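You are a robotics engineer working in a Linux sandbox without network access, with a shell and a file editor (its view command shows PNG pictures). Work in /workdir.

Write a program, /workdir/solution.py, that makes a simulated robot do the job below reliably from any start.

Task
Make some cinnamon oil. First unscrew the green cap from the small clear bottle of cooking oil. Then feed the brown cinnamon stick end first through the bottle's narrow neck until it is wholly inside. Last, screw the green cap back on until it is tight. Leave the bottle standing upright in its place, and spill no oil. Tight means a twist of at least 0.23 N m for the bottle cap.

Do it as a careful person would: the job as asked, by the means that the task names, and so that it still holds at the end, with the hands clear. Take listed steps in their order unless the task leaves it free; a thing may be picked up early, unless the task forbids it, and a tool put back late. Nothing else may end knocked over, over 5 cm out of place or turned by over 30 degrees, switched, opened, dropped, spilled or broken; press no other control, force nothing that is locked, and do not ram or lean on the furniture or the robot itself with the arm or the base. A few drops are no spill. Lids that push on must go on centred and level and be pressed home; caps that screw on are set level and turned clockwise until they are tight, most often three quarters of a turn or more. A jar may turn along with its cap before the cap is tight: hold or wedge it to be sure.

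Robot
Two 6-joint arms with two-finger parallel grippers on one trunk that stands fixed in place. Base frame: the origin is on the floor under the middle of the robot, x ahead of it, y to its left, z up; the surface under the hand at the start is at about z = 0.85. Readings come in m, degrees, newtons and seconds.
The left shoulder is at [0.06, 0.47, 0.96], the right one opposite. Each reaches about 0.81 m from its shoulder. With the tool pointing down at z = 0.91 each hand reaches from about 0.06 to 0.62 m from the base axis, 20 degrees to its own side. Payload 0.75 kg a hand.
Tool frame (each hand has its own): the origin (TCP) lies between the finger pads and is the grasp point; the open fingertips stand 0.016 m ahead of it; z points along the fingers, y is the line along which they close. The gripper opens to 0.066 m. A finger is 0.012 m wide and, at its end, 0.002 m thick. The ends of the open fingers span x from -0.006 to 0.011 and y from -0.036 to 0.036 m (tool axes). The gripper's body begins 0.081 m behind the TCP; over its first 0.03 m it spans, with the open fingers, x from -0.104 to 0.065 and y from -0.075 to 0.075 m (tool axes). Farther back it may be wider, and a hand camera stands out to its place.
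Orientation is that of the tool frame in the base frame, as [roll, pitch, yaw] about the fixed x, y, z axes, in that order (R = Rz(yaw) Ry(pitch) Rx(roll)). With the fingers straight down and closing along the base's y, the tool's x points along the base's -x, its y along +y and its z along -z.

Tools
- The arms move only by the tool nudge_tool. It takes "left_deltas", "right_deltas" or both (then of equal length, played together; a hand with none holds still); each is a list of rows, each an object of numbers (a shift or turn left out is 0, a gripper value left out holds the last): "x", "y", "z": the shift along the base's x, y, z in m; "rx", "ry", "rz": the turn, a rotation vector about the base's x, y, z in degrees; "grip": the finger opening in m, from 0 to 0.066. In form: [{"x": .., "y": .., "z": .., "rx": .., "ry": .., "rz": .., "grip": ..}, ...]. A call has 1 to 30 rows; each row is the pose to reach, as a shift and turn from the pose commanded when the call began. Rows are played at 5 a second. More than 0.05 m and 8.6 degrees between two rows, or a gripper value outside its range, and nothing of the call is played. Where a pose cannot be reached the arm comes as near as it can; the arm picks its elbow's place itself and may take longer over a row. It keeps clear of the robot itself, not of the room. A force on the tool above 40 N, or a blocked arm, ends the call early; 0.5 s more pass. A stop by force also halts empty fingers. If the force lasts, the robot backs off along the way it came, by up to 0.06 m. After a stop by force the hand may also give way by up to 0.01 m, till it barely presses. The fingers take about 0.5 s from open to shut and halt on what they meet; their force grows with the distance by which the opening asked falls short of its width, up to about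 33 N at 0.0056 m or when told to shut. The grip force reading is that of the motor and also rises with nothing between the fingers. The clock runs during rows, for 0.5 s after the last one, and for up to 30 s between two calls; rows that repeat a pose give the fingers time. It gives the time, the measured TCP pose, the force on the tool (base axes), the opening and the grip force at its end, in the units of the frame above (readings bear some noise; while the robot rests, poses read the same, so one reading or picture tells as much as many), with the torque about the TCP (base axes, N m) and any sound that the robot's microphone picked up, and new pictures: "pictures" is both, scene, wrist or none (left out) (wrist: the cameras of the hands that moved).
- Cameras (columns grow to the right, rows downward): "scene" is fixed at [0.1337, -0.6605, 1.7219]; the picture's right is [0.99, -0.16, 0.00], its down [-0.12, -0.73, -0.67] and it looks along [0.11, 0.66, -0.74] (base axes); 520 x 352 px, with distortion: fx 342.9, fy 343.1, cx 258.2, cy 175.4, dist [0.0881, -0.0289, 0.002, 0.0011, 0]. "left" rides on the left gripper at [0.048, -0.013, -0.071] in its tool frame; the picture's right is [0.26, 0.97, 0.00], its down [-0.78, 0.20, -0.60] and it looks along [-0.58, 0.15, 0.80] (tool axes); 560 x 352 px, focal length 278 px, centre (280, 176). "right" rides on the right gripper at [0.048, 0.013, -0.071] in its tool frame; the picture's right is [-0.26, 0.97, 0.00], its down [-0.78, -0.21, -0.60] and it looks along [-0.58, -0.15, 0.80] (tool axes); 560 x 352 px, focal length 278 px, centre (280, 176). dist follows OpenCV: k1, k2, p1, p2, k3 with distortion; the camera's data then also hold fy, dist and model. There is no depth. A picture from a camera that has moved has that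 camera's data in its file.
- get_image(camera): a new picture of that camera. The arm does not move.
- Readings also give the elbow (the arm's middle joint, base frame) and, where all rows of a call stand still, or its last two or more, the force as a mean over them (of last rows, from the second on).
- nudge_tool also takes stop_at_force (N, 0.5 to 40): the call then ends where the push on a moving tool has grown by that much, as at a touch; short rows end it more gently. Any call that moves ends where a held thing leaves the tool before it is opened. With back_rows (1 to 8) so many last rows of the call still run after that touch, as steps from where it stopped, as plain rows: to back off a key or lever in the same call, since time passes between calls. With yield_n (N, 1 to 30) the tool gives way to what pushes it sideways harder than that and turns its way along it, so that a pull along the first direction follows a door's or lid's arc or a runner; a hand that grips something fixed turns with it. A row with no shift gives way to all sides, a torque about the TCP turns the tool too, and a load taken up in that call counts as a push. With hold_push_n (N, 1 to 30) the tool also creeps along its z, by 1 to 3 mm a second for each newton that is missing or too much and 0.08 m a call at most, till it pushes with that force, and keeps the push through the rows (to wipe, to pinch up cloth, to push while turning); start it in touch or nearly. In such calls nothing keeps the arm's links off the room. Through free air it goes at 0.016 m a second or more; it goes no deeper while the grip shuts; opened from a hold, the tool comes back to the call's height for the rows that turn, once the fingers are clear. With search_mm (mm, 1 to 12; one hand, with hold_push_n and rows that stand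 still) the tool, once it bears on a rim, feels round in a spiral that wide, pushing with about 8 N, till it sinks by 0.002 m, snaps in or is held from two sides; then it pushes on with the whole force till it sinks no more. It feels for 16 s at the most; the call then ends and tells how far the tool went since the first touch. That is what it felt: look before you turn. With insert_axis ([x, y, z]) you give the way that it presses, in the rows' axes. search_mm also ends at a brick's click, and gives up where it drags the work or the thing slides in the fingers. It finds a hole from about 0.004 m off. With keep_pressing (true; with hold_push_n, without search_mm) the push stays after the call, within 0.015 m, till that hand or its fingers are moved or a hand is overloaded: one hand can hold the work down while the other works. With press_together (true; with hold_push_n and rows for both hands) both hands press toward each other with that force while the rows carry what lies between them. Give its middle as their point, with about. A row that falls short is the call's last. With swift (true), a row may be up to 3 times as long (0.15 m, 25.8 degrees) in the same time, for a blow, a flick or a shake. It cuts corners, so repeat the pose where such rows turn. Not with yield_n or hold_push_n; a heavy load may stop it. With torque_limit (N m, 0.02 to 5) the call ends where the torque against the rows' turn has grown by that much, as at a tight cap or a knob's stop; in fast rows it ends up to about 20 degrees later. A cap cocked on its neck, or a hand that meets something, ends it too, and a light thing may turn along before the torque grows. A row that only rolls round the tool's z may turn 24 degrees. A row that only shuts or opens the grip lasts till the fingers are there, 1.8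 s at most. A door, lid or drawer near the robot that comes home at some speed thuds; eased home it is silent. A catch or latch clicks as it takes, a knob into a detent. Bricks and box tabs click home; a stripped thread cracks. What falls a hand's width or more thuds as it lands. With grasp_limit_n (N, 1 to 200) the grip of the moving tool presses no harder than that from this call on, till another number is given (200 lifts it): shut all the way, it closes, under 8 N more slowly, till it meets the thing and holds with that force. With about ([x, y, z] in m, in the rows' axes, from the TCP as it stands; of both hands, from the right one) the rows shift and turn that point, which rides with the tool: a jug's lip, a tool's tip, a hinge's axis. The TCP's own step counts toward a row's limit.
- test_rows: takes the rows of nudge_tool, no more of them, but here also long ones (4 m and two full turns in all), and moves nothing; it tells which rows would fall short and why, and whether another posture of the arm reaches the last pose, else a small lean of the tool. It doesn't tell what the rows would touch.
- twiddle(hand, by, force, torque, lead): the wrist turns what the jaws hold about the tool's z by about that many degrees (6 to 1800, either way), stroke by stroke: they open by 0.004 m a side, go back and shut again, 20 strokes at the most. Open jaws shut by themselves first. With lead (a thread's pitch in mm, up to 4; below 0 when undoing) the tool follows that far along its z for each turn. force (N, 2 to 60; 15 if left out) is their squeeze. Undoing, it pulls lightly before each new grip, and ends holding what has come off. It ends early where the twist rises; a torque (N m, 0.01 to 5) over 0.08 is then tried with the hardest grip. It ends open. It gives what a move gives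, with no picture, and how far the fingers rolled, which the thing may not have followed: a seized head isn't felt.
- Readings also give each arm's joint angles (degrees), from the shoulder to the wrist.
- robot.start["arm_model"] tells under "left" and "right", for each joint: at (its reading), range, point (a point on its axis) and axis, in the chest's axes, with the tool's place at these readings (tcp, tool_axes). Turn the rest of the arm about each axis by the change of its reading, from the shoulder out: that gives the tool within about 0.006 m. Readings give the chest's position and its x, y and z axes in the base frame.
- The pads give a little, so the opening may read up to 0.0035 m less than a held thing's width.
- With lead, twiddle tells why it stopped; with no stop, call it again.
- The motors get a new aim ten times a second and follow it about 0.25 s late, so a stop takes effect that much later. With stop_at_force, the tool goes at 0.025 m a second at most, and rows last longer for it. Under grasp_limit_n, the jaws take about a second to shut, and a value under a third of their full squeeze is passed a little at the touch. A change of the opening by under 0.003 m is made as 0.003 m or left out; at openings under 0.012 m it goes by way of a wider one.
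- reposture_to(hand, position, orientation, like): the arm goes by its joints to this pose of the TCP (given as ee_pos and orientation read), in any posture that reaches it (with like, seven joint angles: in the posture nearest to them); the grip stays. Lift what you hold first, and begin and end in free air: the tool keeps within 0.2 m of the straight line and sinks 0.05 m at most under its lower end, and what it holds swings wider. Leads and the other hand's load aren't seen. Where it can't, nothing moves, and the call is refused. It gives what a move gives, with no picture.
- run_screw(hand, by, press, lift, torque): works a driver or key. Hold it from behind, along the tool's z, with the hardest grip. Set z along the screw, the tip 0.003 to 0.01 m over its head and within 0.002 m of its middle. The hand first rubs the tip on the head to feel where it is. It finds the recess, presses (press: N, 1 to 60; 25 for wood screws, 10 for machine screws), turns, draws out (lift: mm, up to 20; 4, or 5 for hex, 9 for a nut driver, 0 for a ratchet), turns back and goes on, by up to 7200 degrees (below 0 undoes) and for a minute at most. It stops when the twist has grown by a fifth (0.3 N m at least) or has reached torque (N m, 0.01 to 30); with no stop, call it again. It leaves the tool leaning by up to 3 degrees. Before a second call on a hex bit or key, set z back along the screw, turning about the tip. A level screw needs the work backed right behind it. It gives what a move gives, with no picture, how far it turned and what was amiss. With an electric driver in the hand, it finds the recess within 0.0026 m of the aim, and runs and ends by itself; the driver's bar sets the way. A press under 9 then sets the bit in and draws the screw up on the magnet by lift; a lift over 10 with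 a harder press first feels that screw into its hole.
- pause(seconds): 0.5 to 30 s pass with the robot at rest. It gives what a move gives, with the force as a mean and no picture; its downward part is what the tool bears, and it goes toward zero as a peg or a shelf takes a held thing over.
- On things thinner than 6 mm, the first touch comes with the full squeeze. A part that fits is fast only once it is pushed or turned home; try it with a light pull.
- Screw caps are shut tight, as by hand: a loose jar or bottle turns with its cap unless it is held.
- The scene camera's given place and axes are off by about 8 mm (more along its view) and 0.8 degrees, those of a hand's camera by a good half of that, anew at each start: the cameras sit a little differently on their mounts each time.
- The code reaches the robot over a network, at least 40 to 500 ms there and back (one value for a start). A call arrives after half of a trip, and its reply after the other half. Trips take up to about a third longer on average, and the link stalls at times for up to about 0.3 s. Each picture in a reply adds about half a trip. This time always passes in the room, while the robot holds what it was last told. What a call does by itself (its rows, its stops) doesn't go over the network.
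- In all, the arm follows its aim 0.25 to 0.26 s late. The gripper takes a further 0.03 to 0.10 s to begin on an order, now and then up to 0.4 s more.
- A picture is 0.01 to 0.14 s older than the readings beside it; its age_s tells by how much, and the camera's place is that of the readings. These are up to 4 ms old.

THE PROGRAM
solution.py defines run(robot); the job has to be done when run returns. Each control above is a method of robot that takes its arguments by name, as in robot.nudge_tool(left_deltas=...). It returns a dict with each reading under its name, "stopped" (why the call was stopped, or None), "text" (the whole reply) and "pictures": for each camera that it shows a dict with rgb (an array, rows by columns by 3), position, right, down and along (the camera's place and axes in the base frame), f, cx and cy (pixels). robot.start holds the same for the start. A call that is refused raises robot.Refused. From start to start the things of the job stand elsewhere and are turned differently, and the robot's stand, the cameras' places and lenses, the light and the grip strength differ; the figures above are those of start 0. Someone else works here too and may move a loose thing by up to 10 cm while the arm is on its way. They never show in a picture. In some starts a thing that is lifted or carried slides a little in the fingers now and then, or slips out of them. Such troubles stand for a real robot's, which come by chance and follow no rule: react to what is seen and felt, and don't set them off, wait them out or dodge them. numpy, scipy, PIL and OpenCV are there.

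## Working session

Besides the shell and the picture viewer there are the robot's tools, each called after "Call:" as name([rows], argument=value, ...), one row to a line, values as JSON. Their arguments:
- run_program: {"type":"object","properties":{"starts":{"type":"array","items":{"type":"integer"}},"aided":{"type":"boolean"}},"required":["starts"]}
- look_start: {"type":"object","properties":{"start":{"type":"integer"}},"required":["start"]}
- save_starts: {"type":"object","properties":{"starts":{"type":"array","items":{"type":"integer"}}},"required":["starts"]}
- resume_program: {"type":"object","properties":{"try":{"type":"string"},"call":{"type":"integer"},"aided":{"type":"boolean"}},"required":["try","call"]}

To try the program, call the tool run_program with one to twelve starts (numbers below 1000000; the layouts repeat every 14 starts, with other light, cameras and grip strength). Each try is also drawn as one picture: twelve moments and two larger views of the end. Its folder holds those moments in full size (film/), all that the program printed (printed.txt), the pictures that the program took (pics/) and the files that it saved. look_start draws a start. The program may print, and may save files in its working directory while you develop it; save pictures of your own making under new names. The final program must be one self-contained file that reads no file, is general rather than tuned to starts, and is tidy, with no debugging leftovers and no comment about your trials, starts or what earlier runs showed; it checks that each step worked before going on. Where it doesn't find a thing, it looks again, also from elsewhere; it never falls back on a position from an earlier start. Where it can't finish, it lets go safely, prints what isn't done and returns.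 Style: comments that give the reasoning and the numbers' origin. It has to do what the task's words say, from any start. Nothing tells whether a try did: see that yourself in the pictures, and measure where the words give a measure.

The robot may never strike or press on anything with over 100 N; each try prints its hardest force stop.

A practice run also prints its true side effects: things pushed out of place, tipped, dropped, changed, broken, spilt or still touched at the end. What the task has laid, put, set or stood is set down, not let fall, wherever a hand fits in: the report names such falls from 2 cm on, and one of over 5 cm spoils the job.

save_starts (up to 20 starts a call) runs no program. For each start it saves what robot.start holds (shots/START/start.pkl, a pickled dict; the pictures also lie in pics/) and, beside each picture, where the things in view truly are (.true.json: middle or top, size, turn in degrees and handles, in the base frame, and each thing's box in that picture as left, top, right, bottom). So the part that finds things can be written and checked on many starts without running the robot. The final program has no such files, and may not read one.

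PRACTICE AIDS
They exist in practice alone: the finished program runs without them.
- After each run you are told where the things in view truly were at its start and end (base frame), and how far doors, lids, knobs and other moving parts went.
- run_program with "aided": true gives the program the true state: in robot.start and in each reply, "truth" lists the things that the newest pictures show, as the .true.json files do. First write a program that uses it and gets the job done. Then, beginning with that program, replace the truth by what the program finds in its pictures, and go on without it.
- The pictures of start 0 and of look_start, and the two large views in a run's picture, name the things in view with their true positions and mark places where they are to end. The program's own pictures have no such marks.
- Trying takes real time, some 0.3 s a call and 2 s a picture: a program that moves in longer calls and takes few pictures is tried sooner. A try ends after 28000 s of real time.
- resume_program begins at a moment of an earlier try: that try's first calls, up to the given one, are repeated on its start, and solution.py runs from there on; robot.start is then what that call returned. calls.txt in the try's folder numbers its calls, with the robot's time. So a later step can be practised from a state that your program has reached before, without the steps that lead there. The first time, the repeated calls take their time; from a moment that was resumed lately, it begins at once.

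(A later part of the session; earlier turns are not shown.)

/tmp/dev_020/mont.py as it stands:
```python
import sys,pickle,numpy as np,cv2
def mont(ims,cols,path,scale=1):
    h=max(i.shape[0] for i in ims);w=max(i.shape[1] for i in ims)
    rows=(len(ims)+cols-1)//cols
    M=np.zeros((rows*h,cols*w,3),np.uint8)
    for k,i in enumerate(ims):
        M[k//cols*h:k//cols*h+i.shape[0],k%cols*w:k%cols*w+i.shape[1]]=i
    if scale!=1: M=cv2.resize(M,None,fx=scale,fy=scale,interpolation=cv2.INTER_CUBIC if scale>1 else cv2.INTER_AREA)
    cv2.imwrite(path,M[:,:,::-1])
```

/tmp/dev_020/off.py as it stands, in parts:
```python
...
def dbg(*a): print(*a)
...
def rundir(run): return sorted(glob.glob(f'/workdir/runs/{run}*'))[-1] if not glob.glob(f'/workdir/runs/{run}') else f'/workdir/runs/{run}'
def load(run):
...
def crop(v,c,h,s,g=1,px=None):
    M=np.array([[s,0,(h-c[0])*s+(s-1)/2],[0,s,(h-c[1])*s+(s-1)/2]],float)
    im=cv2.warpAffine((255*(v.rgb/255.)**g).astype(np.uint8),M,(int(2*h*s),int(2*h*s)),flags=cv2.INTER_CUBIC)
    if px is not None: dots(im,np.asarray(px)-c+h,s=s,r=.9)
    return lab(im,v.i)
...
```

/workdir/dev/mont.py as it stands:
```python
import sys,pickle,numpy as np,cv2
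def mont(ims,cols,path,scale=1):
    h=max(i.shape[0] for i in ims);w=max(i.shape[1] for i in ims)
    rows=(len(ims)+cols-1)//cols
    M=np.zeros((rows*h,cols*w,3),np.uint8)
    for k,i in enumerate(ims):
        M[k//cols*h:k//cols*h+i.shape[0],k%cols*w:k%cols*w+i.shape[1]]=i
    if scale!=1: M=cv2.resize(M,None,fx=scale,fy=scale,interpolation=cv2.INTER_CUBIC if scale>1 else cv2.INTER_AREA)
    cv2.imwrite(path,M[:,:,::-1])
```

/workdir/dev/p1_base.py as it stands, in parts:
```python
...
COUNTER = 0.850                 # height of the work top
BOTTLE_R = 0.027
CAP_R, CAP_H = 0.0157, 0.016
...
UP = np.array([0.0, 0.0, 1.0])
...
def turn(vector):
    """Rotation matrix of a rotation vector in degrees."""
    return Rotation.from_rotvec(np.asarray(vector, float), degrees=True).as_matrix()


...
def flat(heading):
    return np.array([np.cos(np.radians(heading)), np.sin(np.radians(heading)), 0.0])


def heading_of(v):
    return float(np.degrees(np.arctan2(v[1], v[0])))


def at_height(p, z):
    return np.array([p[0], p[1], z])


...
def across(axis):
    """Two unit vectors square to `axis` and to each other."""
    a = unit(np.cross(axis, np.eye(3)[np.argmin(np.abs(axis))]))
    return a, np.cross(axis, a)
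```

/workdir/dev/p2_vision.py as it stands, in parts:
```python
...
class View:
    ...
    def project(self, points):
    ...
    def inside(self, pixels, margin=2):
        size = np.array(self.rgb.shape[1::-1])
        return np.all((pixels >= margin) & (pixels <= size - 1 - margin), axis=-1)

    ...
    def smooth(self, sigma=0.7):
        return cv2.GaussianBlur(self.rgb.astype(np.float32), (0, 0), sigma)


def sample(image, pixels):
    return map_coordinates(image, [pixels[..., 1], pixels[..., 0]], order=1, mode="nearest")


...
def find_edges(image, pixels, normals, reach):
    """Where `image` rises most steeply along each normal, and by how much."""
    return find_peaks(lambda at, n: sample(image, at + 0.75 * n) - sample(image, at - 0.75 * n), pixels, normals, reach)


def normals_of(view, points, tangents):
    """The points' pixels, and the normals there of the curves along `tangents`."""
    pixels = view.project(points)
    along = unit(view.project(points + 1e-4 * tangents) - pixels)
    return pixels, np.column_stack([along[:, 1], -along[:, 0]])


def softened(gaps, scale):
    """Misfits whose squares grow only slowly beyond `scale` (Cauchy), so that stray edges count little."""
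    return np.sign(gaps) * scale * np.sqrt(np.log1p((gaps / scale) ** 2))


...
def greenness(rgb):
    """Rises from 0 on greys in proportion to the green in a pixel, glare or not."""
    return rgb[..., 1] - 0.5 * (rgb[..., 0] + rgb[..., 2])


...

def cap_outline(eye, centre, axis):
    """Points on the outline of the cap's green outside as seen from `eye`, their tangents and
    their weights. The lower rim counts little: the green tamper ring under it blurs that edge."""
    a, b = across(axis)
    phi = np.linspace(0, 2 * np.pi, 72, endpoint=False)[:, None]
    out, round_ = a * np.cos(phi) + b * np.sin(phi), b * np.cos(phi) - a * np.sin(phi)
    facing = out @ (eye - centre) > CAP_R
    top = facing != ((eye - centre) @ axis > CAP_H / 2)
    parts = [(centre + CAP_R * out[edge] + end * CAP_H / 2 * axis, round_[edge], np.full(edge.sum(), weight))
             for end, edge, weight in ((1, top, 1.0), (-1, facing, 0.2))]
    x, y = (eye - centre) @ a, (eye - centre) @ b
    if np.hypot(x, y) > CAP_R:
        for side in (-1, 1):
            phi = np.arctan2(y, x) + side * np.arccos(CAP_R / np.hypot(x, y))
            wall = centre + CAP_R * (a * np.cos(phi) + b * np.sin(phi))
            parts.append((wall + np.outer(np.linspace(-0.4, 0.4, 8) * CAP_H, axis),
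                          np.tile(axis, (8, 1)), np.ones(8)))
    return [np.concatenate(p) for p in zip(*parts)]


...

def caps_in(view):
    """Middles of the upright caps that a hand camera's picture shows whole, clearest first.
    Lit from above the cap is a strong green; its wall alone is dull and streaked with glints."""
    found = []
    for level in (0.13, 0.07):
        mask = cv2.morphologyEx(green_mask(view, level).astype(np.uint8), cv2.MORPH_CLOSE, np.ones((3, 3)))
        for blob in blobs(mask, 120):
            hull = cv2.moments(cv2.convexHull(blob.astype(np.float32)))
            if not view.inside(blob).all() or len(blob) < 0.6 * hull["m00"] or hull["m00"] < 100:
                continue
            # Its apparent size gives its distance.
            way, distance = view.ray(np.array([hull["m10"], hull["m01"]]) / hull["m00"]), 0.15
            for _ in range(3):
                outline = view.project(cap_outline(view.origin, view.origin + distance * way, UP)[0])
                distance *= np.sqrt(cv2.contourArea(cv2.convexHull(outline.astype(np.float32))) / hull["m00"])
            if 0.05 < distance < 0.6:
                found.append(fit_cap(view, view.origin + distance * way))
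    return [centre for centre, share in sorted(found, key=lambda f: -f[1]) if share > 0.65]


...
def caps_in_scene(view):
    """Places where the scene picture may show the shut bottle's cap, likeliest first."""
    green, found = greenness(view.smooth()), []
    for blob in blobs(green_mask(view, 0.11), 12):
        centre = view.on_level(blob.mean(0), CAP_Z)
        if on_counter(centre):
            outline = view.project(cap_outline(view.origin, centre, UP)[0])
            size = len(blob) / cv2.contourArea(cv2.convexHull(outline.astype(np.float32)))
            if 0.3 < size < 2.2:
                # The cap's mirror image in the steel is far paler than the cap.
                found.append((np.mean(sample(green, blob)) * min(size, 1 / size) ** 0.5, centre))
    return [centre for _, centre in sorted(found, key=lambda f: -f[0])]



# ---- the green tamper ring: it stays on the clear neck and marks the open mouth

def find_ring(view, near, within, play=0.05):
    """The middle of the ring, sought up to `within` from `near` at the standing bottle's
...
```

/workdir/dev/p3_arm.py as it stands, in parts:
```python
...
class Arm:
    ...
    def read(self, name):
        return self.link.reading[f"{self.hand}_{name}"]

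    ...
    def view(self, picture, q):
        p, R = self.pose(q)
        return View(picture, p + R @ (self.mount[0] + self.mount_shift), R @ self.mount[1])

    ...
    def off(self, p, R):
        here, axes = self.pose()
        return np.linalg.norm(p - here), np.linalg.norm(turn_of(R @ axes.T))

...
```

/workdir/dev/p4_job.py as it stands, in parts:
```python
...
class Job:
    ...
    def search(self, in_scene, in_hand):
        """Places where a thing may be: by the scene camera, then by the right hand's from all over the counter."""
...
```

```bash
cd /workdir; python3 - <<'E'
s=open('dev/p2_vision.py').read()
old=s[s.index("def cap_outline("):s.index("def caps_in(view):")]
new='''def cap_outline(eye, centre, axis=UP):
    """Points on the outline of the cap's green outside as seen from `eye`, their
    tangents, and which of them lie on the rim of its open side."""
    a, b = across(axis)
    phi = np.linspace(0, 2 * np.pi, 72, endpoint=False)[:, None]
    out, round_ = a * np.cos(phi) + b * np.sin(phi), b * np.cos(phi) - a * np.sin(phi)
    facing, parts = out @ (eye - centre) > CAP_R, []
    for end in (1, -1):
        edge = facing != (end * (eye - centre) @ axis > CAP_H / 2)
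        parts.append((centre + CAP_R * out[edge] + end * CAP_H / 2 * axis, round_[edge], np.full(edge.sum(), end < 0)))
    x, y = (eye - centre) @ a, (eye - centre) @ b
    if np.hypot(x, y) > CAP_R:
        for side in (-1, 1):
            phi = np.arctan2(y, x) + side * np.arccos(CAP_R / np.hypot(x, y))
            wall = centre + CAP_R * (a * np.cos(phi) + b * np.sin(phi))
            parts.append((wall + np.outer(np.linspace(-0.4, 0.4, 8) * CAP_H, axis), np.tile(axis, (8, 1)), np.zeros(8, bool)))
    return [np.concatenate(p) for p in zip(*parts)]


def fit_cap(view, centre, axis=None, play=0.05):
    """Moves the cap's outline onto the picture's green edges, by about `play` at most up or down. Gives its
    middle, its axis and the share of the outline that lies on such an edge. With a guess of the `axis` it is
    free to tilt; else it is level on the bottle, where the green tamper ring blurs its lower rim."""
    image, start = -greenness(view.smooth()), centre
    axis, sway, rim_weight = (UP, 1e-3, 0.2) if axis is None else (axis, 20.0, 1.0)
    for reach in (6, 6, 4, 3, 2, 2):
        points, tangents, rim = cap_outline(view.origin, centre, axis)
        pixels, normals = normals_of(view, points, tangents)
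        normals *= np.sign(((pixels - pixels.mean(0)) * normals).sum(1))[:, None]
        edges, rise = find_edges(image, pixels, normals, reach)
        weights = np.where(rim, rim_weight, 1.0)
        used = weights * (rise > 2.5) * view.inside(pixels, reach + 1)

        def gaps(x):
            moved = centre + x[:3] + (points - centre) @ turn(x[3:] * sway @ across(axis)).T
            return ((view.project(moved) - edges) * normals).sum(1)
        x = least_squares(lambda x: np.r_[softened(gaps(x) * used, reach / 4), x[:3] / 0.05, x[3:], (centre + x[:3] - start)[2] / play],
                          np.zeros(5), x_scale=[1e-3, 1e-3, 1e-3, 0.1, 0.1]).x
        share = np.sum(used * (np.abs(gaps(x)) < 1.2)) / weights.sum()
        centre, axis = centre + x[:3], turn(x[3:] * sway @ across(axis)) @ axis
    return centre, axis, share


'''
s=s.replace(old,new)
s=s.replace("view.origin + distance * way, UP)[0])","view.origin + distance * way)[0])").replace("cap_outline(view.origin, centre, UP)[0]","cap_outline(view.origin, centre)[0]")
s=s.replace("return [centre for centre, share in sorted(found, key=lambda f: -f[1]) if share > 0.65]","return [centre for centre, _, share in sorted(found, key=lambda f: -f[2]) if share > 0.65]")
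s=s.replace('''

# ---- the green tamper ring''','''
# ---- the gripped bottle's wall: its label and the oil's level tell whether it slides

WALL_STEP = 0.0005


def wall_pixels(view, middle):
    """A grid on the near side of the bottle's straight wall, in rows from the bottom up."""
    out = np.array([flat(heading_of(view.origin - middle) + aside) for aside in range(-30, 31, 3)])
    return view.project(middle + BOTTLE_R * out + np.arange(-0.042, 0.033, WALL_STEP)[:, None, None] * UP)


def wall_slide(before, now, pixels):
    """How far the bottle has slid down between two pictures from the hand that holds it."""
    old, new = (np.tanh(np.diff(sample(np.log(view.smooth().mean(2) + 20), pixels), axis=0) / 0.05) for view in (before, now))
    likeness = [np.sum(old[rows:] * new[:len(new) - rows]) for rows in range(60)]
    return WALL_STEP * int(np.argmax(likeness))


# ---- the green tamper ring''')
open('dev/p2_vision.py','w').write(s)
s=open('dev/p1_base.py').read()
s=s.replace("    return a, np.cross(axis, a)\n","    return np.array([a, np.cross(axis, a)])\n")
open('dev/p1_base.py','w').write(s)
E
cat > /tmp/a.py <<'E'
exec(open('/workdir/dev/off.py').read().split("if __name__")[0])
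L,V=load('022'); px=wall_pixels(V[26],at_height(V[26].kw['p'],COUNTER+.085)); print([wall_slide(V[26],V[i],px) for i in (30,43,60)])
import time
for d in sorted(glob.glob('/workdir/runs/021_*')):
    L,V=load(d.split('/')[-1]); out=[]
    for i,v in V.items():
        if v.kw.get('hand')=='left' and .026<v.kw['opening']<.034:
            p,R=v.kw['p'],v.kw['R']; t=time.time()
            c,a,sh=fit_cap(v,p+R@[0,0,.006],-R[:,2]); 
            out.append(np.r_[R.T@(c-p)*1e3,np.degrees((R.T@a)[:2]),sh*100])
    out=np.array(out); print(d[-7:],len(out),'z',out[:,2].round(0),'tx',out[:,3].round(0)); print('        x',out[:,0].round(1),'ty %.1f±%.1f'%(out[:,4].mean(),out[:,4].std()),'y %.1f±%.1f'%(out[:,1].mean(),out[:,1].std()),'share',out[:,5].min().round())
E
python3 /tmp/a.py
```

```text
[0.0, 0.0, 0.017]
start13 14 z [5. 5. 5. 5. 5. 6. 6. 6. 6. 6. 9. 9. 9. 9.] tx [ 2.  3. -0.  1.  2. -0.  0.  0. -0.  1.  1.  1.  1.  1.]
        x [1.1 1.2 0.9 1.  1.1 0.7 0.8 0.8 0.8 0.8 0.7 0.7 0.7 0.7] ty 0.3±0.8 y 0.4±0.1 share 78.0
start15 14 z [6. 6. 6. 6. 6. 6. 6. 6. 6. 6. 6. 6. 6. 6.] tx [ 1.  1. -1. -1. -1. -1. -1. -1. -1. -1.  1.  1.  1.  2.]
        x [0.5 0.5 0.3 0.  0.  0.3 0.3 0.2 0.3 0.2 0.3 0.4 0.4 0.4] ty 0.4±0.7 y 0.2±0.0 share 82.0
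start16 14 z [9. 9. 9. 9. 9. 9. 9. 9. 9. 9. 9. 9. 9. 9.] tx [ 0.  0. -1. -1. -1. -1. -1. -1. -1. -1.  1.  1.  1.  1.]
        x [-0.  -0.  -0.1 -0.2 -0.2 -0.1 -0.1 -0.1 -0.1 -0.1 -0.  -0.   0.   0. ] ty 0.8±0.3 y 0.5±0.0 share 78.0
start17 14 z [6. 6. 6. 6. 6. 6. 6. 6. 6. 6. 6. 6. 6. 6.] tx [ 2.  2. -1. 12. 13.  1. -1. -1.  0. -0.  2.  1.  3.  3.]
        x [0.8 0.8 0.4 1.6 1.7 0.5 0.4 0.4 0.4 0.5 0.7 0.7 0.7 0.8] ty -0.6±2.3 y 0.5±0.2 share 82.0
start18 14 z [4. 4. 4. 5. 5. 5. 5. 5. 5. 5. 5. 5. 5. 5.] tx [ 1.  2. -1. -0.  0. -1. -1. -1. -2. -2.  1.  1.  1.  1.]
        x [-0.2 -0.2 -0.4 -0.6 -0.6 -0.4 -0.4 -0.4 -0.4 -0.4 -0.3 -0.3 -0.3 -0.3] ty -0.0±0.4 y 0.2±0.0 share 89.0
start19 14 z [ 6.  6.  6.  6.  6.  6.  6.  6.  6.  6. 12. 12. 12. 12.] tx [ 1.  1. -2. -2. -2. -2. -2. -2. -2. -2. -2. -1. -1. -1.]
        x [ 0.1  0.1 -0.1 -0.2 -0.2 -0.  -0.  -0.  -0.  -0.  -0.2 -0.2 -0.1 -0.2] ty 0.0±0.4 y 0.5±0.0 share 84.0
start20 14 z [6. 6. 6. 6. 6. 6. 6. 6. 6. 6. 6. 6. 7. 7.] tx [ 2.  2. -1. -2. -2. -1. -1. -1. -1. -1.  3.  3.  3.  4.]
        x [-2.1 -2.  -2.3 -2.5 -2.5 -2.4 -2.4 -2.4 -2.4 -2.3 -2.1 -2.2 -2.2 -2.2] ty 0.4±0.7 y 0.8±0.1 share 83.0
start21 14 z [7. 7. 7. 7. 7. 7. 7. 7. 7. 7. 7. 7. 7. 7.] tx [ 1.  1. -1. -1. -1. -1. -1. -1. -1. -1.  1.  1.  1.  1.]
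        x [ 0.3  0.3  0.2 -0.1 -0.1  0.2  0.2  0.2  0.2  0.2  0.2  0.2  0.2  0.2] ty 0.3±0.3 y 0.6±0.1 share 81.0
start22 14 z [ 7.  7. 10. 11. 11. 10. 10. 10. 10. 10. 10. 10. 12. 12.] tx [ 2.  1. -2. -1. -1. -2. -2. -2. -2. -2.  2.  2.  1.  0.]
        x [-1.2 -1.3 -1.4 -1.9 -1.9 -1.4 -1.3 -1.4 -1.4 -1.4 -1.3 -1.3 -1.4 -1.4] ty 0.1±0.5 y 0.6±0.1 share 78.0
start23 14 z [ 7.  7.  6.  7.  7.  6.  6.  6.  7.  7. 11. 11. 11. 11.] tx [ 2.  1. -1. -2. -2. -1. -2. -1. -1. -1. -1. -1. -1. -2.]
        x [ 0.   0.   0.  -0.4 -0.5 -0.  -0.  -0.  -0.  -0.  -0.5 -0.5 -0.6 -0.5] ty 0.2±0.3 y 0.7±0.1 share 85.0
start24 14 z [7. 7. 7. 7. 7. 7. 7. 7. 7. 7. 7. 7. 7. 7.] tx [ 2.  1. -0. -0. -1. -0.  0.  1.  0.  0.  3.  3.  2.  3.]
        x [0.7 0.6 0.4 0.3 0.3 0.4 0.4 0.4 0.4 0.4 0.7 0.7 0.6 0.6] ty -0.4±0.4 y 0.3±0.0 share 85.0
start25 14 z [ 6.  6. 13. 11. 11. 13. 13. 13. 13. 13. 13. 13. 13. 13.] tx [ 3.  4. -1. 17. 17. -1. -0. -1. -0. -0.  2.  1.  2.  0.]
        x [0.9 0.9 0.  2.3 2.2 0.1 0.1 0.1 0.2 0.2 0.3 0.2 0.5 0.3] ty -0.9±2.7 y 0.4±0.3 share 82.0
```

```bash
cd /workdir; cat > /tmp/a.py <<'E'
exec(open('/workdir/dev/off.py').read().split("if __name__")[0])
ims=[]
for s in (13,15,17,19,22,24):
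    L,V=load(f'021_start{s}')
    t=open(rundir(f'021_start{s}')+'/dbg.txt').read(); import re
    k=int(re.search(r'\[(\d+) \d+s\] dropped',t).group(1)); k2=int(re.findall(r'\[(\d+) \d+s\] stick fit',t)[1]); k3=int(re.findall(r'\[(\d+) \d+s\] in -0.05',t)[0])
    ks=[max(i for i in V if i<k2),max(i for i in V if i<k3),max(i for i in V if i<k),min(i for i in V if i>k)]
    for i in ks:
        v=V[i]; ims.append(crop(v,v.project(np.array([.331,.121,1.0])),90,1.6))
mont([ims[4*j+i] for i in range(4) for j in range(6)],6,'/workdir/dev/m.png',1)
E
python3 /tmp/a.py
```

```text
(no output)
```

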